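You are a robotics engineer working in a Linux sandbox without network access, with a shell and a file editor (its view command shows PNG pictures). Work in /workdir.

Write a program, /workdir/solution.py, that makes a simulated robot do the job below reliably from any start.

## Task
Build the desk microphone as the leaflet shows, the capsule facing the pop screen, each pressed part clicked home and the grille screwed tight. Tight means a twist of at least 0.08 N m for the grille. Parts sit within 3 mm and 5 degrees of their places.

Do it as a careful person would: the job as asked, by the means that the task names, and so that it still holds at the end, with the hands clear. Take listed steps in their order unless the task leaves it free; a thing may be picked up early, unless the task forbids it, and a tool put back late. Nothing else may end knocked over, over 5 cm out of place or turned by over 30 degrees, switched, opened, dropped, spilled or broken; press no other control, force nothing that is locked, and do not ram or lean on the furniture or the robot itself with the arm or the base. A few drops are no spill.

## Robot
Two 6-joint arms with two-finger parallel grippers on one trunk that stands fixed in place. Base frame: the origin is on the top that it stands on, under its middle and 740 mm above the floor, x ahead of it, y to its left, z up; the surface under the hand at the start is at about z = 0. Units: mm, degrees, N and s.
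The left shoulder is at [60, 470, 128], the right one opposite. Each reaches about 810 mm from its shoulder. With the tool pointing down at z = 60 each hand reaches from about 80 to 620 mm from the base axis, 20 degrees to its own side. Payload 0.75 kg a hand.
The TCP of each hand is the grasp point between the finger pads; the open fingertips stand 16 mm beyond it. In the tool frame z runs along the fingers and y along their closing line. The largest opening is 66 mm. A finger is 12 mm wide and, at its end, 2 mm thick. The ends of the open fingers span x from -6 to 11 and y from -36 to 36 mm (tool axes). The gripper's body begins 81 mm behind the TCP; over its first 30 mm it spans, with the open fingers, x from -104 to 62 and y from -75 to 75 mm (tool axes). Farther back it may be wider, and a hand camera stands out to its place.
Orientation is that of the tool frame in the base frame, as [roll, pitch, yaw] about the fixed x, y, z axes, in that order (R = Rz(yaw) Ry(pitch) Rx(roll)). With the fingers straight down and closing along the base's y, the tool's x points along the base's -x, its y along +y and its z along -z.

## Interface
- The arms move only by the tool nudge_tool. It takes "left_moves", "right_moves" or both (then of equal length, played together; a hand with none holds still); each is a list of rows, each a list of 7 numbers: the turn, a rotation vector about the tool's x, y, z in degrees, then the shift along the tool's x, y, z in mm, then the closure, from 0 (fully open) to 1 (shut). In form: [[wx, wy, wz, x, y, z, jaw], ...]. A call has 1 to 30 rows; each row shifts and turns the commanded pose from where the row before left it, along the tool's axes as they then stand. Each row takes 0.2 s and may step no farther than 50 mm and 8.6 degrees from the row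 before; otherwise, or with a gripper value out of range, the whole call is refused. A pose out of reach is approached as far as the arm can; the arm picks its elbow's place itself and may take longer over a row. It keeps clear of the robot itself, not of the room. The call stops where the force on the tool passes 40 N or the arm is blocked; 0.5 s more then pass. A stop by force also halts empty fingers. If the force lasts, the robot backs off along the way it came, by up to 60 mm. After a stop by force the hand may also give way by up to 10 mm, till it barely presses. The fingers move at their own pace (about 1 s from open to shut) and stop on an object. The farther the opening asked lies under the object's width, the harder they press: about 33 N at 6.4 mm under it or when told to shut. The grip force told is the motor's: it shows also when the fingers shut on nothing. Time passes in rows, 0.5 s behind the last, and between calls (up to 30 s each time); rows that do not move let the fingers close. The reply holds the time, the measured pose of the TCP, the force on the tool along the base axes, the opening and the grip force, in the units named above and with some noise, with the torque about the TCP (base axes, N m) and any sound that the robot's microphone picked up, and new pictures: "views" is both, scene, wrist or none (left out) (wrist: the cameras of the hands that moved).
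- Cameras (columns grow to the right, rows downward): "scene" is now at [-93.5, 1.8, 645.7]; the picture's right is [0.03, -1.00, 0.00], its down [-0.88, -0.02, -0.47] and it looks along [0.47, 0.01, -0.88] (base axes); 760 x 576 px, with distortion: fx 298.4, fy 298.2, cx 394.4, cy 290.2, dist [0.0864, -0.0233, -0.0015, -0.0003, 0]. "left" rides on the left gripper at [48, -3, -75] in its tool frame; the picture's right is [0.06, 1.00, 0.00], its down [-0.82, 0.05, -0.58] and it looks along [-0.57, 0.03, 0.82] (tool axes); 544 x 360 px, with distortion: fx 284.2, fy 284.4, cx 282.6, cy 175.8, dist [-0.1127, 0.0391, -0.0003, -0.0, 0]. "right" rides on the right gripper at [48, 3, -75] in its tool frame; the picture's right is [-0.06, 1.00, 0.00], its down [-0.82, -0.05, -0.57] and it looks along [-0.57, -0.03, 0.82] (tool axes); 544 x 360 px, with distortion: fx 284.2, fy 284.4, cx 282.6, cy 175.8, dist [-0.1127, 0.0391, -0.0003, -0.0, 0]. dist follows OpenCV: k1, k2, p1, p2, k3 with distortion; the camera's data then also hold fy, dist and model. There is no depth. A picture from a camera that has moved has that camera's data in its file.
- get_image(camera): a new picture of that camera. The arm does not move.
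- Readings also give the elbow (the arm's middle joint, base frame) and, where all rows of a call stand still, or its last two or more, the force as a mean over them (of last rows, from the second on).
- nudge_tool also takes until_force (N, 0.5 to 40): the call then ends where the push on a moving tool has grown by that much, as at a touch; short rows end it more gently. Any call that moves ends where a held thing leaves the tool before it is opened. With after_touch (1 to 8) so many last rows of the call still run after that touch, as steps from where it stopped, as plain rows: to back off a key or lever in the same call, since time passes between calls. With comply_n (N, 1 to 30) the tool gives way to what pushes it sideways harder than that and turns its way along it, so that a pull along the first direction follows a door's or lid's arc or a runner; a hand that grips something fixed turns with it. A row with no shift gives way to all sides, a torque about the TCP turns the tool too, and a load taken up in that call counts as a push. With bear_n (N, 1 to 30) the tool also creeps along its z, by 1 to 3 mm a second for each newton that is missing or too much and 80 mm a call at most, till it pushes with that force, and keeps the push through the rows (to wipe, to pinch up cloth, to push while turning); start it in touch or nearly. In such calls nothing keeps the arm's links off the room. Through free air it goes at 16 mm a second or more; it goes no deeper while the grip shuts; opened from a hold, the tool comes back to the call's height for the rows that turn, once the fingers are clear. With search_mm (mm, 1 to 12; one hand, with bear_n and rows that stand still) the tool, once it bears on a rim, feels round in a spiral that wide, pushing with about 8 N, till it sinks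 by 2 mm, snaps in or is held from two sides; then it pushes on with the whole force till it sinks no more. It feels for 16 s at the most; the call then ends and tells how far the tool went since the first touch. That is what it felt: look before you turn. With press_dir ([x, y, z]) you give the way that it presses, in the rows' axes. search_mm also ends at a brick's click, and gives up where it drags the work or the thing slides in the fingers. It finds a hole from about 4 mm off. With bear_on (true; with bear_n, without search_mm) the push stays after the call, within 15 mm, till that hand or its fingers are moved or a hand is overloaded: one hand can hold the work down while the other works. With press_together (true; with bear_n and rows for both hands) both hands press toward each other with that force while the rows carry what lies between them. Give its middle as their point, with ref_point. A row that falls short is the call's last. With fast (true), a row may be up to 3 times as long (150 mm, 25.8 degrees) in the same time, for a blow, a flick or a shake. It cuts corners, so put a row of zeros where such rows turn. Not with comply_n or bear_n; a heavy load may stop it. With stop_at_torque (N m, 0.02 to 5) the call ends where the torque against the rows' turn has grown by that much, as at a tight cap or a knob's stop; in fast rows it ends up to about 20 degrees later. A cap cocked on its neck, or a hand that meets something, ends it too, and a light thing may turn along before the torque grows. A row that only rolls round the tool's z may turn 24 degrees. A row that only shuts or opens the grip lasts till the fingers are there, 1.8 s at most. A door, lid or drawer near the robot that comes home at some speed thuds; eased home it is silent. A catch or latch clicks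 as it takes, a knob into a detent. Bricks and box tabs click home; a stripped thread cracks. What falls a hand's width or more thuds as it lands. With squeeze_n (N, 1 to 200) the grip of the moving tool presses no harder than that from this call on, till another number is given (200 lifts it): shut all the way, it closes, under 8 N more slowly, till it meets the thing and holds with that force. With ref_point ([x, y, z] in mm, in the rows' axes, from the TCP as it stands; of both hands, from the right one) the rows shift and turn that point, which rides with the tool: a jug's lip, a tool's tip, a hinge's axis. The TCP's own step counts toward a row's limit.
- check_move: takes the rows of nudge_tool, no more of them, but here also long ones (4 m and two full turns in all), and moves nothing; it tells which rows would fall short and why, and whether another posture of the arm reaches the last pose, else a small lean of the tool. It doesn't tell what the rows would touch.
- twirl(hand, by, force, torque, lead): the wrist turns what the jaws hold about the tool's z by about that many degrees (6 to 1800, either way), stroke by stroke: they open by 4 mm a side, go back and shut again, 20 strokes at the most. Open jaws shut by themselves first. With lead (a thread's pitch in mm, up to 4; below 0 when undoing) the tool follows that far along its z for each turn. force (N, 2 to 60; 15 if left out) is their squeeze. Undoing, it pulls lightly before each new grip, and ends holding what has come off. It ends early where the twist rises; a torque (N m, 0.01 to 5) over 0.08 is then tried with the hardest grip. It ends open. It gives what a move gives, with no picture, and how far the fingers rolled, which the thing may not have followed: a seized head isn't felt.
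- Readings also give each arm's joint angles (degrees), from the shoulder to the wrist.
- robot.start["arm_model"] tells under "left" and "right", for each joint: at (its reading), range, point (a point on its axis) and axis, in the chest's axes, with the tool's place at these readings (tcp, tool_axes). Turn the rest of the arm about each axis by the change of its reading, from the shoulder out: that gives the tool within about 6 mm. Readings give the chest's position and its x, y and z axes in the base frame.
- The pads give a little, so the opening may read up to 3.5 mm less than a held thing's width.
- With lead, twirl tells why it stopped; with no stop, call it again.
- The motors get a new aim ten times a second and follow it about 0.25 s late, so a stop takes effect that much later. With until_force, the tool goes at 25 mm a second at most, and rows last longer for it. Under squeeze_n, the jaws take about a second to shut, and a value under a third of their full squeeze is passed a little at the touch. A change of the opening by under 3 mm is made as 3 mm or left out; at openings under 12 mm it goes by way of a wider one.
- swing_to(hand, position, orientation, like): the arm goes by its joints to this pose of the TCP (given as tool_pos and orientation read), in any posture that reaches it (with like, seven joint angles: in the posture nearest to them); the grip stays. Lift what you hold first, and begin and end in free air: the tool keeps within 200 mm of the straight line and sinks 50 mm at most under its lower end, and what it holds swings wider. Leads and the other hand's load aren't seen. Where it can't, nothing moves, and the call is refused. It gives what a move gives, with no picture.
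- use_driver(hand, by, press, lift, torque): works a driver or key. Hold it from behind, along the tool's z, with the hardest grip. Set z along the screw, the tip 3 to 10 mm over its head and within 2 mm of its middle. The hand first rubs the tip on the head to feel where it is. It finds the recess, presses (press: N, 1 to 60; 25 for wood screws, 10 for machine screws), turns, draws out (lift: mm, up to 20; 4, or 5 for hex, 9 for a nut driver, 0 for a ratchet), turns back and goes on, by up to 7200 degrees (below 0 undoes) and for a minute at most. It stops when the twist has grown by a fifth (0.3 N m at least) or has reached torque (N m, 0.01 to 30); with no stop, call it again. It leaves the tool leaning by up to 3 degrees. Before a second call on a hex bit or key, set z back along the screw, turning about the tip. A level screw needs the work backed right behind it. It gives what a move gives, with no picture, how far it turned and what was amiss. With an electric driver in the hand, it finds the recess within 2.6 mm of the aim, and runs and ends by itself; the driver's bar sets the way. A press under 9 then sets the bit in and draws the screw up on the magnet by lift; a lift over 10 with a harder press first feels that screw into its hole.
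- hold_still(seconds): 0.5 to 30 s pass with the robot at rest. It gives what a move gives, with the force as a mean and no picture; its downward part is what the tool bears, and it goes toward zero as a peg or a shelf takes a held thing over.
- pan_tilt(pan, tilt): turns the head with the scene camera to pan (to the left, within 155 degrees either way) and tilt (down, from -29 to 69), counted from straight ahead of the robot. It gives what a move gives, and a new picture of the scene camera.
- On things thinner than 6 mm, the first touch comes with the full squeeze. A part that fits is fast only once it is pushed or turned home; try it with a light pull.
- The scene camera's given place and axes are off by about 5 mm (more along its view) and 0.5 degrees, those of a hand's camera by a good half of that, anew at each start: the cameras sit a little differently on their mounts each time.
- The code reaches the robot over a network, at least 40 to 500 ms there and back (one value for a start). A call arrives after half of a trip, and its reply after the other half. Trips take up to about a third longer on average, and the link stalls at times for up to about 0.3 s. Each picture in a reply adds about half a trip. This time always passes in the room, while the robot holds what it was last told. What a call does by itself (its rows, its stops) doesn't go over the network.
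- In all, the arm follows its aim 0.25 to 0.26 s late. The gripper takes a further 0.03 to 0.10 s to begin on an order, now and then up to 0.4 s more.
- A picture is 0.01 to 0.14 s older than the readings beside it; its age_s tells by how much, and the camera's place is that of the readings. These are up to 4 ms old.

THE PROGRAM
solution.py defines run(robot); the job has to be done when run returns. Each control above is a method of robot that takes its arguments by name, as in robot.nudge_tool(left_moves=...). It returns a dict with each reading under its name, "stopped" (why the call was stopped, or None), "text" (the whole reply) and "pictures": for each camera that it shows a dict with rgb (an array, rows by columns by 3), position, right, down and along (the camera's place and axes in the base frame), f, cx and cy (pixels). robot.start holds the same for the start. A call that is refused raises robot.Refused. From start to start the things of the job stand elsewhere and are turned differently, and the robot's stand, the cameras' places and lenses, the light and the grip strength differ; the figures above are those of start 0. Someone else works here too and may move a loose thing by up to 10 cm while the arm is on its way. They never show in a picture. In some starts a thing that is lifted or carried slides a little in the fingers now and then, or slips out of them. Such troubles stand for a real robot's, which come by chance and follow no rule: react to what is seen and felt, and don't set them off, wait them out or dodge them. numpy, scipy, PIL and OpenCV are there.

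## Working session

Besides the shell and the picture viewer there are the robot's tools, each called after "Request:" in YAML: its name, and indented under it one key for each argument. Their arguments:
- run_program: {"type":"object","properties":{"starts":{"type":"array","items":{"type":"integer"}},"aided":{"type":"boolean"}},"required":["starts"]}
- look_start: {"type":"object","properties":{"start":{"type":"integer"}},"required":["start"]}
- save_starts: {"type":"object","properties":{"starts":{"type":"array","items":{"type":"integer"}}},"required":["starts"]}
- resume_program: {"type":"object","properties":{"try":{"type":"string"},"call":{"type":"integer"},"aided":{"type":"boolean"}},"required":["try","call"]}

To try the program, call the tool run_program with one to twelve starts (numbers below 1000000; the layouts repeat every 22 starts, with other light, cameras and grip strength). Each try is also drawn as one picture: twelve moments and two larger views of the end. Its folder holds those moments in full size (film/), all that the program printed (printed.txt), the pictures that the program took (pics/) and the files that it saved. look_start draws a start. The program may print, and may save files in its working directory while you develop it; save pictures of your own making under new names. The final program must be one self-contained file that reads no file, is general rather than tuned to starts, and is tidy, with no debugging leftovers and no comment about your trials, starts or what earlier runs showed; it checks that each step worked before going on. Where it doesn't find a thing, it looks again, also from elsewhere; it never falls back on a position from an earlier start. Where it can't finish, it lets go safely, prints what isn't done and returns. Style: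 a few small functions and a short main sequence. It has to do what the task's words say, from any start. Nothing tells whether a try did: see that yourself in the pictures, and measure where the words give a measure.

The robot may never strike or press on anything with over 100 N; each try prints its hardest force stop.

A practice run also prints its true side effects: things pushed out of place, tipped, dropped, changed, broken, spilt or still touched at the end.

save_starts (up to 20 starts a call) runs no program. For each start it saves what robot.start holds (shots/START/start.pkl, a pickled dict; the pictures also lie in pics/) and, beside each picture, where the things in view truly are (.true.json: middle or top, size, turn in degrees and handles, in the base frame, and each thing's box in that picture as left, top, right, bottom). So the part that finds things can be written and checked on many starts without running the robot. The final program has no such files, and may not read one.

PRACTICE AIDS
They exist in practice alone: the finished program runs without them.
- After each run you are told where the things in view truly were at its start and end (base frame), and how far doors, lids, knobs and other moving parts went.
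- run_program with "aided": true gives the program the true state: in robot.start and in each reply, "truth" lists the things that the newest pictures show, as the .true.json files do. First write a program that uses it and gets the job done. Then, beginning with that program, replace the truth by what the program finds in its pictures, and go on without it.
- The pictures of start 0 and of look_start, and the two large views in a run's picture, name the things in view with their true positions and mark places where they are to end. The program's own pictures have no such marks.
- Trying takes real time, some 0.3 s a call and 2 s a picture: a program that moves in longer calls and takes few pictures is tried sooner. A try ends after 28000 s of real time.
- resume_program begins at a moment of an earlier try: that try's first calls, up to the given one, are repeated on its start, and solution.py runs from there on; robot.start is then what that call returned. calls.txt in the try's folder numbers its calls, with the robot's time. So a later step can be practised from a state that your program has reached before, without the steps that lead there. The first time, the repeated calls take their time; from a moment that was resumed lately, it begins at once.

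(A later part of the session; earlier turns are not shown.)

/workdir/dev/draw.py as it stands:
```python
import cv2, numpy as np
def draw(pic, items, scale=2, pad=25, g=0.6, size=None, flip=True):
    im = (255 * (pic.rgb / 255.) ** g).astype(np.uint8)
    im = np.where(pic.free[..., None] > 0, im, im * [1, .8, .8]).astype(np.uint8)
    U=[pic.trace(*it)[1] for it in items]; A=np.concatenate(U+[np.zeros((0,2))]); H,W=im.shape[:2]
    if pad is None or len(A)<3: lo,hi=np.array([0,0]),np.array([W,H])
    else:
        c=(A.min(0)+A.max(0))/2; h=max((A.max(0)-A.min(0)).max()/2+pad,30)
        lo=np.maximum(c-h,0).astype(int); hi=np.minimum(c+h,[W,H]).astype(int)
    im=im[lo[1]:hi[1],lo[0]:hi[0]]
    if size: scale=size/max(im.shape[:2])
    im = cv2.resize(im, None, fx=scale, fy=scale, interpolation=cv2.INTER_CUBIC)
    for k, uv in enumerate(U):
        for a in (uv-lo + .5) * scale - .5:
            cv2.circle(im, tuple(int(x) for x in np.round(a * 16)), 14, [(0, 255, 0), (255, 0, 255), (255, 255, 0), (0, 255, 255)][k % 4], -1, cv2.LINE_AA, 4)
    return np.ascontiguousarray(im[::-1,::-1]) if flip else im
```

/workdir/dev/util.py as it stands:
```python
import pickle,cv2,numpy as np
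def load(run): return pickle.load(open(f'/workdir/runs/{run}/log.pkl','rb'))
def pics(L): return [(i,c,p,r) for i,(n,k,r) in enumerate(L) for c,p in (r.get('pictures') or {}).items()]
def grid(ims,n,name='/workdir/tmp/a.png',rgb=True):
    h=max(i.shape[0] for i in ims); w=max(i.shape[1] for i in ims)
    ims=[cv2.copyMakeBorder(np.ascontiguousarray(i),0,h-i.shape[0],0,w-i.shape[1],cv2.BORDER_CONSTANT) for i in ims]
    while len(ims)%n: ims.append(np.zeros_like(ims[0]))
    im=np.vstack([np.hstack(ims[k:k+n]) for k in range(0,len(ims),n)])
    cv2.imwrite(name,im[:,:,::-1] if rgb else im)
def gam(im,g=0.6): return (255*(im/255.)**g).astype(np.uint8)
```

```bash
cd /workdir; cat src/10_* src/20_* src/30_*
```

```text
"""Builds the desk microphone from its leaflet.

Things are found by fitting their outlines to the pictures. Every fit also calibrates the arms,
whose readings are some degrees off. Lengths are in mm, angles in degrees, poses are 4 x 4 matrices.
"""
import functools
import itertools
import re
from dataclasses import dataclass

import cv2
import numpy as np
from scipy.sparse.csgraph import dijkstra
from scipy.spatial.transform import Rotation


class Trouble(Exception):
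    """A step did not work; the text tells how."""


# ---------------------------------------------------------------- poses

X, Y, Z = np.eye(3)


def unit(v):
    v = np.asarray(v, float)
    return v / np.maximum(np.linalg.norm(v, axis=-1, keepdims=True), 1e-9)


def pose(place=(0, 0, 0), axes=np.eye(3)):
    T = np.eye(4)
    T[:3, :3], T[:3, 3] = axes, place
    return T


def shift(x=0, y=0, z=0):
    return pose((x, y, z))


def turn(axis, degrees):
    """The turn about X, Y or Z; an array of angles gives an array of poses."""
    i, j = (np.argmax(axis) + np.array([1, 2])) % 3
    a = np.radians(degrees)
    T = np.zeros(np.shape(a) + (4, 4)) + np.eye(4)
    T[..., i, i], T[..., i, j], T[..., j, i], T[..., j, j] = np.cos(a), -np.sin(a), np.sin(a), np.cos(a)
    return T


def twist(v):
    """The pose given by a rotation vector and a shift."""
    return pose(v[3:], Rotation.from_rotvec(v[:3], degrees=True).as_matrix())


def untwist(T):
    return np.r_[Rotation.from_matrix(T[:3, :3]).as_rotvec(degrees=True), T[:3, 3]]


def inv(T):
    return np.linalg.inv(T)


def between(A, B):
    """The twist that leads from A to B, in the axes of A."""
    return untwist(inv(A) @ B)


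def angle_between(A, B):
    return np.degrees(Rotation.from_matrix((inv(A) @ B)[..., :3, :3]).magnitude())


def apply(T, points):
    return np.asarray(points) @ np.swapaxes(T[..., :3, :3], -1, -2) + T[..., None, :3, 3]


def heading(v):
    return np.degrees(np.arctan2(v[1], v[0]))


def lean(T):
    """How far the z axis of a pose is from upright."""
    return np.degrees(np.arccos(np.clip(T[..., 2, 2], -1, 1)))


# ---------------------------------------------------------------- shapes

class Solid:
    """A cylinder (size: diameter) or a box (size: two sides) that reaches from z0 to z1 in its frame.

    bevel rounds its edges, bore opens a round hole in its top, and with z0 = z1 it is a mere mark on a
    surface. weight, crease and base tell how well its outline, its inner edges and its lower edge show.
    """

    def __init__(self, size, z0, z1, frame=np.eye(4), bevel=0.4, bore=0, weight=1.0, crease=1.0, base=1.0):
        self.round = np.isscalar(size)
        self.half = np.r_[np.broadcast_to(size, 2), z1 - z0] / 2
        self.frame = frame @ shift(z=(z0 + z1) / 2)
        self.mark = z0 == z1
        self.bevel = 0 if self.mark else bevel
        self.bore, self.weight, self.crease, self.base = bore, weight, crease, base
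        self.edges = self.rims() if self.round else self.box_edges()

    def moved(self, T):
        twin = object.__new__(Solid)
        twin.__dict__ = dict(self.__dict__, frame=T @ self.frame)
        return twin

    @staticmethod
    def spots(half):
        """Evenly spread places along an edge."""
        n = int(np.clip(round(half / 1.2), 3, 30))
        return half * np.linspace(-1, 1, 2 * n + 1)[1::2, None]

    @staticmethod
    def pack(edges):
        """Rows of points, tangents and the normals of the two faces that meet there."""
        return np.concatenate([np.stack(np.broadcast_arrays(*edge)) for edge in edges], 1)

    def rims(self):
        r, _, h = self.half - self.bevel
        out = turn(Z, np.linspace(0, 360, 12 + 2 * int(r), endpoint=False))[:, :3, 0]
        along = np.cross(Z, out)
        edges = [(r * out + up * h * Z, along, up * Z, out) for up in ((1,) if self.mark else (1, -1))]
        if self.bore:
            edges.append((self.bore / 2 * out + h * Z, along, Z, unit(Z - out)))
        return self.pack(edges)

    def box_edges(self):
        h, E = self.half - self.bevel, np.eye(3)
        return self.pack([(self.spots(h[i]) * E[i] + a * h[j] * E[j] + b * h[k] * E[k], E[i], b * E[k], a * E[j])
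                          for i, j, k in ((0, 1, 2), (1, 0, 2), (2, 0, 1)) for a in (1, -1) for b in (1, -1)
                          if not self.mark or (k == 2 and b == 1)])

    def corners(self):
        """Points that span the solid, in its frame."""
        if self.round:
            return np.vstack([turn(Z, np.arange(0, 360, 30))[:, :3, :3] @ (self.half * [1, 0, up]) for up in (1, -1)])
        return self.half * np.array(list(itertools.product((1, -1), repeat=3)))

    def limbs(self, eye):
        """The two lines where the side of a cylinder turns away from the eye."""
        r, _, h = self.half - self.bevel
        wide = np.degrees(np.arccos(self.half[0] / max(np.hypot(*eye[:2]), self.half[0])))
        return self.pack([(r * out + self.spots(0.9 * h) * Z, Z, out, out)
                          for out in turn(Z, heading(eye) + np.array([wide, -wide]))[:, :3, 0]])

    def outline(self, eye):
        """Points on the edges as the eye sees them, with their tangents and weights."""
        eye = (eye - self.frame[:3, 3]) @ self.frame[:3, :3]
        p, t, a, b = np.hstack([self.edges, self.limbs(eye)]) if self.round and not self.mark else self.edges
        sight = unit(eye - p)
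        fa, fb = (a * sight).sum(1), (b * sight).sum(1)
        limb, crease = (a == b).all(1), (fa > 0) & (fb > 0)
        bulge = np.where((crease | limb)[:, None], a + b, a * abs(fb)[:, None] + b * abs(fa)[:, None])
        w = np.where(crease, self.crease * np.clip(4 * np.minimum(fa, fb), 0, 1), (fa > 0) | (fb > 0))
        w = np.where(limb, np.clip(4 * np.hypot(sight[:, 0], sight[:, 1]) - 0.4, 0, 1), w)
        w = (fa > 0.15) if self.mark else w * np.where(a[:, 2] < 0, self.base, 1)
        return apply(self.frame, p + self.bevel * unit(bulge)), t @ self.frame[:3, :3].T, self.weight * w

    def hides(self, points, eye, grow=-0.4):
        """Which of the points lie behind this solid."""
        if self.mark:
            return np.zeros(len(points), bool)
        o, d = (eye - self.frame[:3, 3]) @ self.frame[:3, :3], (points - eye) @ self.frame[:3, :3] + 1e-9
        h = self.half + grow
        ends = np.sort([(-h - o) / d, (h - o) / d], 0)
        near, far = ends[0].max(1), ends[1].min(1)
        if self.round:
            a, b = (d[:, :2] ** 2).sum(1), d[:, :2] @ o[:2]
            root = np.sqrt(np.maximum(b * b - a * (o[:2] @ o[:2] - h[0] ** 2), 0))
            near, far = np.maximum(near, (-b - root) / a), np.minimum(far, (-b + root) / a)
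        entry, end = (np.linalg.norm(o[:2] + d[:, :2] * k, axis=1) for k in (near[:, None], 1))
        hollow = np.maximum(entry, end) < self.bore / 2 - grow * (self.bore > 0)
        return (near < far) & (near < 1) & (far > 0) & ~hollow

    def distance(self, points):
        """Signed distance of points from this solid."""
        p = abs((points - self.frame[:3, 3]) @ self.frame[:3, :3])
        if self.round:
            p = np.stack([np.hypot(p[..., 0], p[..., 1]), p[..., 2]], -1)
        p = p - self.half[-p.shape[-1]:]
        return np.linalg.norm(np.maximum(p, 0), axis=-1) + np.minimum(p.max(-1), 0)


class Wire:
    """Straight edges that always show, each given by its ends."""

    def __init__(self, lines):
        self.points = np.concatenate([np.linspace(a, b, 18)[1:-1] for a, b in lines])
        self.tangents = np.repeat([unit(b - a) for a, b in lines], 16, 0)

    def outline(self, eye):
        return self.points, self.tangents, np.ones(len(self.points))

    def hides(self, points, eye):
        return np.zeros(len(points), bool)


def moved(shape, T):
    return [solid.moved(T) for solid in shape]


def outline(shape, eye):
    """The edges of a list of solids; what they hide of each other has no weight."""
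    lines = [solid.outline(eye) for solid in shape]
    owner = np.repeat(np.arange(len(shape)), [len(line[0]) for line in lines])
    p, t, w = (np.concatenate(column) for column in zip(*lines))
    p, t, w, owner = p[w > 0], t[w > 0], w[w > 0], owner[w > 0]
    for k, solid in enumerate(shape):
        w = w * ((owner == k) | ~solid.hides(p, eye))
    return p, t, w


# ---------------------------------------------------------------- pictures

SEEN, GOOD = 0.2, 0.45  # the share of an outline that has to lie on edges, and that of a good fit
UNSEEN = 0.3  # the share that an outline out of view counts for
FINGER = np.array([[17.4, 19.7, -25], [9.2, 2.1, 16], [9.2, 0, 16], [-0.5, 0, 16], [-22.7, 6.1, -45]])


def finger_corners(opening):
    return [(FINGER + Y * opening / 2) * [1, side, 1] for side in (1, -1)]


class Picture:
    """One camera picture, with the means to fit shapes to its edges. Poses here are in the camera's frame."""

    def __init__(self, data):
        self.rgb = data['rgb']
        axes = Rotation.from_matrix(np.column_stack([data['right'], data['down'], data['along']])).as_matrix()
        self.camera = pose(data['position'], axes)
        self.lens = np.array([[data['f'], 0, data['cx']], [0, data['fy'], data['cy']], [0, 0, 1]])
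        self.distortion = np.asarray(data['dist'], float)
        self.tone = np.sqrt(cv2.GaussianBlur(self.rgb.astype(np.float32), (0, 0), 0.7) + 4)
        self.light = cv2.GaussianBlur((self.rgb.astype(np.float32) / 255) ** 2.2, (0, 0), 0.7)
        self.free = np.ones(self.rgb.shape[:2], np.uint8)
        self.maps = None

    def project(self, points):
        k1, k2, p1, p2, k3 = self.distortion
        x, y = (points[..., :2] / np.maximum(points[..., 2:], 5)).T
        r = np.minimum(x * x + y * y, 2.5)
        g = 1 + r * (k1 + r * (k2 + r * k3))
        g += 2 * np.clip(p1 * y + p2 * x, -0.01, 0.01)
        bent = np.array([x * g + p2 * r, y * g + p1 * r])
        return bent.T * np.diag(self.lens)[:2] + self.lens[:2, 2]

    def rays(self, pixels):
        xy = cv2.undistortPoints(np.asarray(pixels, float).reshape(-1, 1, 2), self.lens, self.distortion)[:, 0]
        return np.c_[xy, np.ones(len(xy))]

    def shows(self, pixels, depths=np.inf):
        """Which of the pixels lie in the picture and not behind the fingers."""
        u, v = np.round(pixels).astype(int).T
        height, width = self.free.shape
        inside = (u.clip(3, width - 4) == u) & (v.clip(3, height - 4) == v)
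        return inside & ((self.free[v % height, u % width] > 0) | (depths < 50))

    def mask_fingers(self, hand, opening):
        for corners, aside in zip(finger_corners(opening), (2000, -2000)):
            uv = self.project(apply(hand, corners))
            out = uv[1] + 1.6 * (uv[0] - uv[1])
            shade = np.int32([[out, *uv[1:4], uv[3] + 1.6 * (uv[4] - uv[3]), [aside, 900], [aside, out[1]]]])
            cv2.fillPoly(self.free, shade, 0)
            cv2.polylines(self.free, shade, True, 0, 7)

    def silhouette(self, shape, T):
        mask = np.zeros_like(self.free)
        for solid in shape:
            corners = apply(T @ solid.frame, solid.corners())
            if corners[:, 2].max() > 20:
                cv2.fillConvexPoly(mask, cv2.convexHull(self.project(corners).round().astype(np.int32)), 1)
        return mask

    def tints(self, bare):
        """For each pixel: how much lighter, redder and bluer it is than the bare pixels, and the first squared."""
        logs = np.log(self.tone ** 2 + 4)
        red, green, blue = np.moveaxis(logs - np.median(logs[bare], 0), 2, 0)
        light = (red + green + blue) / 3
        return np.dstack([light, red - green, blue - green, light ** 2])

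    def trace(self, shape, T, cover=()):
        """The edge points that should show, with their pixels, normals and weights; very near ones count more."""
        eye = inv(T)[:3, 3]
        p, t, w = outline(shape, eye)
        seen = apply(T, p)
        for solid in cover:
            w = w * ~solid.hides(seen, np.zeros(3), 1.0)
        uv = self.project(seen)
        normal = unit(self.project(apply(T, p + 0.1 * t)) - uv)[:, ::-1] * [1, -1]
        keep = (w > 0.02) & self.shows(uv, seen[:, 2]) & (seen[:, 2] > 20)
        return p[keep], uv[keep], normal[keep], w[keep] * np.maximum(105 / seen[keep, 2], 1)

    def nearest_edges(self, uv, normal, spread):
        """For each pixel, how far along its normal the likeliest edge lies and how clear it is.

        Edges are chosen by tone, so that dark ones count, and placed by light, so that blur does not move them.
        """
        reach = np.ceil(2.5 * spread) + 2.5
        steps = np.arange(-reach, reach + 0.01, 0.5)
        across = np.array([-1.2, 0, 1.2])[:, None] * (normal[:, ::-1] * [1, -1])[:, None, None]
        at = (uv[:, None, None] + steps[:, None, None] * normal[:, None, None] + across).reshape(len(uv), -1, 2)
        slopes = []
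        for image in (self.tone, self.light):
            line = cv2.remap(image, at.astype(np.float32), None, cv2.INTER_LINEAR, borderMode=cv2.BORDER_REPLICATE)
            line = line.reshape(len(uv), -1, 3, 3).mean(2)
            change = line[:, 2:] - line[:, :-2]
            slope = np.sqrt(change.mean(2) ** 2 + 3 * change.var(2))
            slopes.append((slope[:, :-2], slope[:, 1:-1], slope[:, 2:]))
        rows, steps = np.arange(len(uv)), steps[2:-2]
        a, b, c = slopes[0]
        merit = ((b >= a) & (b > c)) * np.sqrt(np.maximum(b - 0.04, 0)) * np.exp(-0.5 * (steps / spread) ** 2)
        chosen = merit.argmax(1)
        clear = (merit.max(1) > 0) * (1 - 0.04 / (b[rows, chosen] ** 2 + 0.04))
        a, b, c = slopes[1]
        nearness = ((b >= a) & (b > c)) * np.maximum(1.6 - abs(steps - steps[chosen, None]), 0)
        peak = rows, nearness.argmax(1)
        exact = steps[peak[1]] + (a - c)[peak] / 4 / np.minimum((a - 2 * b + c)[peak], -1e-9)
        return np.where(nearness.max(1) > 0, exact, steps[chosen]), clear

    def shows_through(self, shape, T, cover):
        """Of the edges of a shape that lie behind the cover, the share that shows all the same."""
        p, uv, normal, weight = self.trace(shape, T)
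        if len(p) < 10:
            return 0
        weight = weight * np.any([solid.hides(apply(T, p), np.zeros(3), -1.5) for solid in cover], 0)
        offset, clear = self.nearest_edges(uv, normal, 1.2)
        return weight @ (clear / (1 + 2 * offset ** 2) ** 2) / (weight.sum() + 10)

    def edge_maps(self):
        """How much each pixel looks like an edge, for twelve directions."""
        if self.maps is None:
            tone = cv2.GaussianBlur(self.tone, (0, 0), 0.8)
            gx, gy = (cv2.Sobel(tone, cv2.CV_32F, k, 1 - k, scale=1 / 8) for k in (1, 0))
            xx, xy, yy = (gx * gx).mean(2), (gx * gy).mean(2), (gy * gy).mean(2)
            slopes = np.sqrt([abs(xx * c * c + 2 * xy * c * s + yy * s * s)
                              for c, s in np.float32(turn(Z, np.arange(0, 180, 15))[:, :2, 0])])
            maps = np.tanh(np.maximum(slopes - np.roll(slopes, 6, 0), 0) / 0.2)
            self.maps = np.where(self.free > 0, maps, np.float32(0.15))
        return self.maps

    def votes(self, shape, T, reach, cover=()):
        """How well the outline matches when shifted by up to reach pixels, and its middle pixel."""
        _, uv, normal, w = self.trace(shape, T, cover)
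        size = 2 * reach + 1
        total = np.zeros((size, size), np.float32)
        if len(uv) < 10:
            return total, self.lens[:2, 2]
        maps, (height, width) = self.edge_maps(), self.free.shape
        for (u, v), k, weight in zip(np.round(uv).astype(int) - reach, np.round(heading(normal.T) / 15) % 12, w):
            patch = maps[int(k), max(v, 0):v + size, max(u, 0):u + size]
            total[max(-v, 0):height - v, max(-u, 0):width - u] += np.float32(weight) * (patch - np.float32(0.15))
        return total / w.sum(), uv.mean(0)

    def slide(self, shape, T, reach, cover=()):
        """The best shift of the whole outline across the picture: its score and the pose."""
        votes, middle = self.votes(shape, T, reach, cover)
        step = np.array(np.unravel_index(votes.argmax(), votes.shape))[::-1] - reach
        a, b = unit(self.rays([middle, middle + step]))
        return votes.max(), twist(np.r_[np.degrees(np.cross(a, b)), 0, 0, 0]) @ T

    def slot_turn(self, T, length, cover=()):
        """By how much T has to be turned for the straight edges round its origin to run along its y axis."""
        turns = np.arange(-90, 90, 0.5)
        grid = np.stack(np.meshgrid(np.linspace(-4.5, 4.5, 31), np.linspace(-0.5, 0.5, 27) * length, [0]), -1)
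        points = apply(T @ turn(Z, turns), grid.reshape(-1, 3))
        pixels, few = self.project(points), points[::30, ::10].reshape(-1, 3)
        hidden = ~self.shows(self.project(few)) | np.any([solid.hides(few, np.zeros(3)) for solid in cover], 0)
        if hidden.mean() > 0.1 or T[:3, 2] @ unit(T[:3, 3]) > -0.35:
            return 0
        tones = cv2.remap(self.tone.mean(2), pixels.astype(np.float32), None, cv2.INTER_CUBIC)
        return turns[(np.diff(tones.reshape(-1, 27, 31).mean(1)) ** 2).sum(1).argmax()]

    def motion(self, T, points):
        """How the pixels of the points move with each of the six twists of T."""
        nudged = [points + 0.01 * np.radians(np.cross(axis, points)) for axis in np.eye(3)]
        nudged += [points + 0.01 * axis for axis in np.eye(3)]
        return np.stack([self.project(apply(T, p)) - self.project(apply(T, points)) for p in nudged], -1) / 0.01

    def refine(self, shape, T, prior, covariance, spreads=(4, 3, 2, 1.5, 1.2, 1.2), cover=()):
        """Draws the outline onto the edges: the share that found one, the pose and its covariance.

        Where little of the outline is in view, the share tends to UNSEEN.
        """
        known = inv(covariance)
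        for spread in spreads:
            p, uv, normal, weight = self.trace(shape, T, cover)
            if len(p) < 10:
                return UNSEEN, prior, covariance
            offset, clear = self.nearest_edges(uv, normal, spread)
            J, strayed, step = np.einsum('ni,nij->nj', normal, self.motion(T, p)), between(prior, T), np.zeros(6)
            for _ in range(5):
                w = weight * clear / (1 + ((offset - J @ step) / (0.6 * spread)) ** 2) ** 2
                H = J.T * w @ J / 4 + known
                step = np.linalg.solve(H, J.T * w @ offset / 4 - known @ strayed)
            T = T @ twist(step)
        return (w.sum() + 10 * UNSEEN) / (weight.sum() + 10), T, inv(H)

    def fit(self, shape, prior, covariance, cover=(), tries=40):
        """Searches all the poses that the covariance allows; gives what refine gives."""
        points = self.trace(shape, prior, cover)[0]
        if len(points) < 10:
            return UNSEEN, prior, covariance
        motion = self.motion(prior, points)
        blur = np.sqrt(np.einsum('nij,jk,nik->ni', motion, covariance, motion).max())
        starts = [prior]
        if blur > 1.5:
            draws = np.random.default_rng(0).multivariate_normal(np.zeros(6), covariance, min(tries, int(3 * blur)))
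            middle = motion.mean(0)
            draws -= draws @ middle.T @ inv(middle @ covariance @ middle.T) @ middle @ covariance
            reach = int(min(3 * blur + 2, 110))
            slid = [self.slide(shape, prior @ twist(v), reach, cover) for v in (np.zeros(6), *draws)]
            starts += [T for _, T in sorted(slid, key=lambda s: -s[0])[:4]]
        fits = [self.refine(shape, T, prior, covariance, cover=cover) for T in starts]
        return max(fits, key=lambda f: f[0] - 0.002 * between(prior, f[1]) @ inv(covariance) @ between(prior, f[1]))
```

```bash
cd /workdir; cat src/40_* src/50_* ; cat tmp/m3.py tmp/m5.py; cat dev/load.py
```

```text
# ---------------------------------------------------------------- the things of the job

PAD = np.array([3.0, 0, 9])  # the middle of the finger pads in the tool frame
TIP = np.array([4.5, 0, 12.3])  # where they take hold of something that lies flat
END = np.array([4.4, 0, 16])  # the end of the shut fingers
WIDEST, SPARE = 66, 16  # how far the fingers open, and how much wider than a part
ANY_TURN = np.arange(0, 360, 15)
HALF_TURN = np.array([0, 180])
ANY_SIDE = range(0, 180, 15)
UPRIGHT, SLANTED, FLAT = (0, 15, -15, 30, -30), (45, -45, 55, -55), (65, -65, 75, -75, 90, -90)
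BEYOND = (105, -105, 120, -120)
POST, SHAFT, SOCKET = shift(35, 0), shift(-12, -32), shift(-60, 0)
PLATE = 18  # the height of the foot's plate


@dataclass(eq=False)
class Grasp:
    pose: np.ndarray  # of the tool, in the frame of the part
    width: float
    cost: float = 0

    @property
    def opening(self):
        return min(self.width + SPARE, WIDEST) if self.width else 0


def pinches(lowest, width, tilts=UPRIGHT, sides=(0,), frame=np.eye(4), cost=0, at=PAD):
    """Grasps across a part's axis whose fingertips stay above lowest."""
    return [Grasp(frame @ shift(z=lowest + 7 * np.cos(np.radians(t)) + 6.5 * abs(np.sin(np.radians(t))))
                  @ turn(Z, side) @ turn(Y, 180 + t) @ shift(*-at), width, cost + (abs(t) - abs(tilts[0])) / 25)
            for side in sides for t in tilts]


def rim_pinches(tilts, rolls=(0,), middle=28.8, width=32):
    """Grasps across the capsule's disc, which lies flat at first, or along the whole capsule."""
    return [Grasp(shift(z=middle) @ turn(X, roll) @ turn(Y, 180 + way * t) @ shift(*-TIP), width)
            for t in tilts for roll in rolls for way in (1, -1)]


def overturned(height):
    return shift(z=height) @ turn(X, 180)


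@dataclass(eq=False)
class Thing:
    """Something on the bench. Its frame has z up, as it stands in the finished microphone."""
    name: str
    shape: list
    turns: np.ndarray  # the turns about z that leave it the same
    tint: tuple  # how much lighter, redder and bluer than the table it looks, and how patchy
    tips: tuple = (0,)  # by how much it can be tipped over and rest on the table, the usual way first
    seat: np.ndarray = None  # its pose on the foot
    depth: float = 0  # how far it slides onto its seat
    above: float = 0  # how much higher it has to pass on its way there
    clicks: bool = False
    screws: bool = False
    grasps: list = ()  # for putting it in place
    spare: list = ()  # for turning it over
    squeeze: float = 200
    play: float = 4  # how far above its seat it may stand until it is pressed or screwed home
    wiggle: float = 0  # by how much it is turned to and fro where it catches
    berth: np.ndarray = None  # its pose in the rack, if it comes there
    slot: tuple = ()  # the height and the length of the slot in its top
    grain: list = ()  # lines that its reflections run along
    rolls: tuple = ()  # by how much it may have rolled over sideways after a fall

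    # what is found out about it
    home: bool = False  # whether it was heard to click or felt to be tight
    wound: float = 0  # how far it was screwed
    fitted: tuple = ()  # the solids of the parts that it bears
    laid: tuple = ()  # the tip in which it was laid down
    astray: bool = False  # whether it may have fallen, any way up
    not_at: tuple = ()  # places where it only seemed to be
    views: tuple = ()  # the tool poses from which it was looked at
    score: float = 0  # how well it showed from the head
    rest: np.ndarray = None  # its pose relative to its spot
    spot: object = None  # x, y, yaw, and how far it is raised and leans

    def pose(self):
        x, y, yaw, z, *leaning = self.spot.value
        return shift(x, y, z) @ turn(Z, yaw) @ twist([*leaning, 0, 0, 0, 0]) @ self.rest

    def solids(self):
        return [*self.shape, *self.fitted]

    def placed(self):
        return [solid for solid in moved(self.solids(), self.pose()) if not solid.mark]

    def points(self):
        return np.vstack([apply(solid.frame, solid.corners()) for solid in self.shape])

    def middle(self):
        return apply(self.pose(), self.points()).mean(0)

    def fit(self, picture, prior, covariance, cover, tries=40):
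        """As Picture.fit, with the turn taken from the slot where there is one."""
        quality, T, covariance = picture.fit(self.solids(), prior, covariance, cover, tries)
        if self.slot:
            T = T @ turn(Z, picture.slot_turn(T @ shift(z=self.slot[0]), self.slot[1], cover))
        return quality, T, covariance

    def plainness(self):
        """A key to sort by: colourful things are easier to find than grey ones, and large ones than small ones."""
        return np.abs(self.tint[:3]).sum() < 0.4, -np.ptp(self.points(), axis=0).prod()

    def turn_shows(self, tip):
        """Whether its turn about its own axis is known well enough when it is tipped over by so much."""
        return tip < 30 or 0 not in self.tips or len(self.turns) > 2

    def resting(self, tip, axis=Y):
        """Its pose on the table, tipped over by so much, with its middle over the origin."""
        points = apply(turn(axis, tip), self.points())
        middle = (points.min(0) + points.max(0)) / 2
        return shift(-middle[0], -middle[1] * axis[0], -points[:, 2].min() * (tip != 0)) @ turn(axis, tip)

    def rests(self):
        """The ways in which it may now rest on the table."""
        if self.astray:
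            return [self.resting(tip) for tip in self.tips] + [self.resting(roll, X) for roll in self.rolls]
        return [self.resting(tip) for tip in self.laid or self.tips[:self.berth is None]]


def make_foot():
    return Thing('foot', [
        Solid((180.3, 110.3), 2.2, 19, bevel=5, crease=0), Solid(12, 19, 59.7, POST, weight=0.5, base=0),
        Solid((8.1, 8.1), 59.7, 73.7, POST, base=0), Solid(10.9, 19, 20.3, SHAFT, weight=0.5),
        Solid(5.9, 20.3, 29, SHAFT, weight=0.5, base=0), Solid((18.1, 18.1), 19, 33.6, SOCKET, weight=0.7, base=0.3),
        Solid((9.2, 9.2), 33.6, 33.6, SOCKET)], np.array([0]), (-0.75, -0.05, 0.1, 0.2))


def make_rack():
    return Thing('rack', [Solid((150, 60), 0, 20)], HALF_TURN, (-0.2, 0.2, -0.25, 0.25))


def make_leaflet():
    sheet = shift(0, -96) @ turn(X, -27)
    return Thing('leaflet', [Solid((420, 4), 0, 297, sheet, crease=0),
                             Solid((110, 68), 2, 2, sheet @ shift(140, 0, 44) @ turn(X, 90), weight=0.5)],
                 np.array([0]), (0.1, 0, 0, 0.6))


def make_parts():
    """The parts in the order of the leaflet."""
    disc, ring = shift(z=28.8) @ turn(Y, 90), shift(z=159.4) @ turn(Y, 90)
    return [
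        Thing('gain knob', [Solid(22.5, 0, 17.4, crease=0), Solid(18.3, 17.4, 17.4)],
              ANY_TURN, (-0.05, 0.1, -0.3, 0.25), (0, 90, 180), SHAFT @ shift(z=20.2), depth=9, clicks=True,
              grasps=pinches(3, 23),
              spare=pinches(1.5, 23, SLANTED + FLAT) + pinches(1.5, 23, SLANTED, frame=overturned(17.4))),
        Thing('stem tube', [Solid(22, 0, 29.6, bore=13.1)],
              ANY_TURN, (-0.35, 0, 0, 0.3), (0, 90), POST @ shift(z=18), depth=56,
              grasps=pinches(10, 22), spare=pinches(9, 22, SLANTED + FLAT)),
        Thing('rubber damper', [Solid(38, 0, 12.2, bore=13.1)],
              ANY_TURN, (-0.45, 0.75, -0.1, 0.3), (0, 90), POST @ shift(z=47.3), depth=26.7, squeeze=11,
              grasps=pinches(1.5, 38), spare=pinches(1.5, 38, SLANTED + FLAT)),
        Thing('bottom cup', [Solid(49.9, 0, 7.8), Solid(43, 7.8, 24.5, base=0.3), Solid(39.9, 26, 26),
                             Solid((2.3, 27), 24.7, 24.7, weight=2.5)],
              HALF_TURN, (-0.1, -0.03, 0.04, 0.25), (0, 101, 180), POST @ shift(z=60), depth=14, clicks=True,
              slot=(25.4, 27), grasps=pinches(10, 43, sides=ANY_SIDE),
              spare=pinches(9.5, 43, SLANTED + FLAT, ANY_SIDE) + pinches(12, 50, SLANTED, ANY_SIDE, overturned(26))),
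        Thing('circuit board', [Solid((1.6, 26), 0, 62, bevel=0.2, crease=0.3),
                                Solid((11.7, 17.7), 35.7, 54, crease=0.5)],
              HALF_TURN, (-0.6, 0.4, -0.2, 0.3), (88,), POST @ shift(z=78), depth=8, clicks=True, play=3,
              wiggle=2, berth=shift(-55, 0, 6.2),
              grasps=pinches(38, 26, UPRIGHT + SLANTED + FLAT, at=TIP) + pinches(39, 12, sides=(90,), cost=6),
              spare=pinches(38, 26, BEYOND, at=TIP)),
        Thing('brass band', [Solid(53.1, 0, 10.3, bore=44)],
              ANY_TURN, (-0.5, 0.08, -0.25, 0.25), (0, 90), POST @ shift(z=68), depth=18, above=56,
              grasps=pinches(1.5, 53), spare=pinches(1.5, 53, SLANTED + FLAT)),
        Thing('body sleeve', [Solid(49.9, 0, 63.5, bore=43.9)],
              ANY_TURN, (-0.8, -0.6, 0.13, 0.5), (0, 90), POST @ shift(z=78), depth=8, above=56,
              grasps=pinches(38, 50), spare=pinches(26, 50, SLANTED + FLAT)),
        Thing('capsule deck', [Solid(43, 0, 6.5, weight=0.3), Solid(50.3, 6.5, 16), Solid(41.7, 16, 23.3, base=0.3),
                               Solid((4.8, 13), 23, 23, weight=5)],
              HALF_TURN, (-1.05, 0, 0.07, 0.25), (0, 90, 180), POST @ shift(z=135), depth=7, clicks=True,
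              slot=(23, 15), grasps=pinches(7, 50, sides=ANY_SIDE),
              spare=pinches(4, 50, SLANTED + FLAT, ANY_SIDE) + pinches(4, 50, SLANTED, ANY_SIDE, overturned(23.3))),
        Thing('capsule', [Solid(31.8, -6.1, 6.1, disc, crease=0.5), Solid((11.9, 17.9), 7.1, 13.8, crease=0.5),
                          Solid((4.2, 12), 0, 7.1, crease=0.5), Solid(24.6, 6.1, 6.1, disc, weight=0.5),
                          Solid(24.6, 6.1, 6.1, disc @ turn(Y, 180), weight=0.5)],
              HALF_TURN, (-0.25, 0.15, -0.55, 0.3), (90,), POST @ shift(z=151.3), depth=7, clicks=True,
              rolls=(71,), grasps=rim_pinches((45, 60, 75)) + pinches(20, 12, SLANTED + FLAT, (90,), cost=1),
              spare=rim_pinches((75, 90, 105, 120), (0, 25, -25))
              + rim_pinches((90, 98, 106, 120), (90, -90), 22.3, 45)),
        Thing('grille', [Solid(50, -13.2, 0, turn(X, 180), bore=42), Solid(49, 1, 65, bevel=14.5, crease=0, base=0)],
              ANY_TURN, (-0.2, 0, 0.03, 0.45), (90, 0, 180), POST @ shift(z=151), depth=10, above=38, screws=True,
              play=6.5, grain=[Wire(apply(turn(Z, ANY_TURN[::2]), [[24.5, 0, 18], [24.5, 0, 54]]))],
              grasps=pinches(24, 49, UPRIGHT + SLANTED + FLAT),
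              spare=pinches(24, 49, SLANTED + FLAT, frame=overturned(65))),
        Thing('pop screen', [Solid((8, 8), 0, 14), Solid((13.8, 13.8), 14, 43.6, crease=0.4),
                             Solid(6.9, 43.6, 114, base=0), Solid(92.5, -4.5, 4.5, ring, bevel=4.5, crease=0)],
              HALF_TURN, (-0.8, -0.03, 0.1, 0.3), (91,), SOCKET @ shift(z=19.6), depth=14, above=8, clicks=True,
              berth=shift(50, 0, 6.2),
              grasps=pinches(26, 14, SLANTED + FLAT, (0, 90)) + pinches(26, 14, SLANTED + FLAT, cost=3, at=TIP)
              + [grasp for z in (47, 67, 87) for grasp in pinches(z, 7, SLANTED + FLAT, ANY_SIDE, cost=z / 20)],
              spare=pinches(26, 14, BEYOND, (90,), at=TIP) + pinches(26, 14, BEYOND, at=TIP))]


# ---------------------------------------------------------------- what is known, and how well

class Belief:
    """One Kalman filter over the errors of the arms and the spots of the things."""

    NOISE = np.diag(np.array([0.15, 0.15, 0.1, 0.25, 0.25, 0.3]) ** 2)

    def __init__(self):
        self.mean, self.covariance = np.zeros(0), np.zeros((0, 0))

    def unknown(self, value, sigma):
        index = len(self.mean) + np.arange(len(sigma))
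        self.mean = np.r_[self.mean, value]
        self.covariance = np.pad(self.covariance, (0, len(sigma)))
        self.covariance[index, index] = np.square(sigma)
        return Unknown(self, index)

    def predict(self, model, unknowns):
        """The pose that model() gives, how it depends on the unknowns, and its covariance."""
        T, J = model(), np.zeros((6, len(self.mean)))
        for k in np.concatenate([u.index for u in unknowns]):
            self.mean[k] += 0.01
            J[:, k] = between(T, model()) / 0.01
            self.mean[k] -= 0.01
        return T, J, J @ self.covariance @ J.T + self.NOISE

    def learn(self, model, unknowns, seen, covariance):
        """Takes in that the predicted pose, sharpened by a picture, has become seen."""
        before = self.mean.copy()
        for _ in range(3):
            T, J, S = self.predict(model, unknowns)
            gain = self.covariance @ J.T @ inv(S)
            self.mean = before + gain @ (between(T, seen) + J @ (self.mean - before))
        self.covariance = self.covariance - gain @ (S - covariance) @ gain.T


class Unknown:
    def __init__(self, belief, index):
        self.belief, self.index = belief, index

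    @property
    def value(self):
        return self.belief.mean[self.index]

    @property
    def sigma(self):
        return np.sqrt(self.belief.covariance[self.index, self.index])

    def reset(self, value, sigma):
        self.belief.mean[self.index] = value
        self.belief.covariance[self.index] = self.belief.covariance[:, self.index] = 0
        self.loosen(sigma)

    def loosen(self, sigma):
        self.belief.covariance[self.index, self.index] += np.square(sigma)


exec(open('/workdir/dev/load.py').read())
import sys,re
def headpic(r,n):
    calls=[int(l.split()[0]) for l in open(r+'/calls.txt') if 'pan_tilt' in l]
    pics=sorted(glob.glob(r+'/pics/*_scene.png'),key=lambda p:int(os.path.basename(p).split('_')[0]))[1:]
    assert len(calls)==len(pics),(len(calls),len(pics))
    return filepic(pics[[c>n for c in calls].index(True)][:-4])
for r in sorted(glob.glob('runs/03[68]_start*'))[int(sys.argv[1])::2]:
    name=r.split('/')[1]; row=[]
    for k in (0,4,7,9,10):
        if not os.path.exists(f'{r}/ck{k}.pkl'): continue
        b,_,n,t=ck(name,k); p=headpic(r,n); s=Search(b,p,b.foot)
        a,T=s.judge(b.foot.pose(),9); f=s.judge(T@turn(Z,180),5)[0]
        row.append(f'{k}: {a:.2f}/{f:.2f} {np.linalg.norm((T-b.foot.pose())[:3,3]):4.1f}')
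    print(name.ljust(13),' | '.join(row),flush=True)
exec(open('/workdir/tmp/m3.py').read().split("for r in")[0])
G=('grille','bottom cup','stem tube'); out={}
for r in sorted(glob.glob('runs/03[24689]_start*'))[int(sys.argv[1])::2]:
    name=r.split('/')[1]
    if not os.path.exists(f'{r}/ck0.pkl') or not os.path.exists(r+'/calls.pkl'): continue
    b,_,n,t=ck(name,0)
    try: p=headpic(r,n)
    except Exception as e: continue
    truth={}
    for c in pickle.load(open(r+'/calls.pkl','rb')):
        if c[0]=='pan_tilt':
            for t in c[2].get('truth') or []: truth.setdefault(t['name'],np.array(t['centre']))
    score,T=Search(b,p,b.foot).judge(b.foot.pose(),9); p.camera[:3,3]+=(b.foot.pose()-T)[:3,3]
    b.standing=[t for t in b.standing if t.name not in G]; row=[]
    for th in [t for g in G for t in b.parts if t.name==g]:
        best={}
        for s,T,rest in Search(b,p,th).finds():
            c=apply(T,th.points()).mean(0); d={k:np.linalg.norm((v-c)[:2]) for k,v in truth.items() if k in G}
            k=min(d,key=d.get); k=k.split()[-1] if d[k]<35 else 'none'
            best[k]=max(best.get(k,0),s)
        row.append(th.name.split()[-1]+': '+' '.join(f'{best.get(k,0):.2f}' if best.get(k,0)>0.05 else ' -  ' for k in ('grille','cup','tube','none')))
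    print(name.ljust(13),' | '.join(row),flush=True)
import sys,glob,pickle; sys.path.insert(0,'/workdir/dev')
from util import *
from mock import Mock
for f in sorted(glob.glob(__import__("os").environ.get("SRC","/workdir/src")+"/*.py")): exec(compile(open(f).read(),f,'exec'))
np.set_printoptions(precision=2, suppress=True, linewidth=200)
from draw import draw
LAY=pickle.load(open('/workdir/dev/layouts.pkl','rb'))
def repic(f):
    c=f['camera']; L=f['lens']
    p=Picture(dict(rgb=cv2.imdecode(f['png'],1),right=c[:3,0],down=c[:3,1],along=c[:3,2],position=c[:3,3],f=L[0,0],fy=L[1,1],cx=L[0,2],cy=L[1,2],dist=f['dist']))
    p.free=np.unpackbits(f['free'])[:p.free.size].reshape(p.free.shape); return p
def recover(f):
    out=[]
    for rnd,half,frame,bore,mark in f['cover']:
        s=object.__new__(Solid); s.round,s.half,s.frame,s.bore,s.mark=rnd,half,frame,bore,mark; out.append(s)
    return out
def fits(*runs): return [f for r in runs for d in glob.glob(f'/workdir/runs/{r}*') for f in pickle.load(open(d+'/fits.pkl','rb'))]
from scipy.spatial import cKDTree
def bundle(make,d,F,fixed=(),its=6,cov=None,show=None):
    d=np.array(d,float); free=[k for k in range(len(d)) if k not in fixed]
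    views=[[repic(f),f['out'][1],f['cov'] if cov is None else cov,f['prior'],recover(f)] for f in F]
    for it in range(its):
        A=np.eye(len(free))*.3; b=np.zeros(len(free)); Q=[]
        sh=make(*d); alt=[make(*(d+1e-3*np.eye(len(d))[k])) for k in free]
        for v in views:
            pic,T,C,P,cv=v
            q,T,_=pic.refine(sh,T,P,C,(4,3,2,1.5,1.2) if it in (0,2) else (2,1.5,1.2),cv); v[1]=T; Q.append(q)
            p,uv,n,w0=pic.trace(sh,T,cv)
            if len(p)<10 or q<.25: continue
            sp=1.5 if it>1 else 3
            off,st=pic.nearest_edges(uv,n,sp); w=w0*st/(1+(off/sp)**2)**2
            J=np.einsum('ni,nij->nj',n,pic.motion(T,p)); D=[]
            for a in alt:
                p2=outline(a,inv(T)[:3,3])[0]; dist,k=cKDTree(p2).query(p)
                D.append(np.where(dist<.005,((pic.project(apply(T,p2[k]))-uv)*n).sum(1)/1e-3,0))
            D=np.array(D).T; Hi=inv(J.T*w@J+4*inv(C)); r=off-J@Hi@(J.T*w@off-4*inv(C)@between(P,T)); D2=D-J@Hi@(J.T*w@D)
            A+=D.T*w@D2; b+=D.T*w@r
        d[free]+=np.linalg.solve(A,b)
    import inspect
    print(', '.join(f'{n}={x:.2f}' for n,x in zip(inspect.signature(make).parameters,d)),'| q',np.mean(Q).round(2),np.min(Q).round(2))
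    return [draw(v[0],[(make(*d),v[1],v[4])],size=330,pad=8) for v in views],d,views
TRUE = {'foot': 'microphone foot', 'rack': 'parts rack', 'leaflet': 'microphone leaflet'}
def usual(th): return shift(z=6.2) if th.name in ('circuit board', 'pop screen') else th.resting(th.tips[0])
def shot(n):
    s=pickle.load(open(f'/workdir/shots/{n}/start.pkl','rb'))
    tr={t['name']:t for t in json.load(open(glob.glob(f'/workdir/shots/{n}/pics/*scene.true.json')[0]))['things']}
    return s,tr
import json,os
def filepic(path):
    d=json.load(open(path+'.json')); d['rgb']=cv2.imread(path+'.png')[...,::-1].copy(); return Picture(d)
class _Up(pickle.Unpickler):
    def persistent_load(s,n): return None if n=='REC' else globals()[n]
def ck(run,k):
    b=_Up(open(glob.glob(f'/workdir/runs/{run}')[0]+f'/ck{k}.pkl','rb')).load()
    for old,new in zip([b[0].foot,b[0].leaflet,b[0].rack,*b[0].parts],[make_foot(),make_leaflet(),make_rack(),*make_parts()]):
        for key,v in new.__dict__.items():
            if key not in ('spot','rest','home','fitted','laid','astray','not_at','score','views','wound'): setattr(old,key,v)
    for a in b[0].arms: a.__dict__.setdefault('clicks',0)
    return b
```

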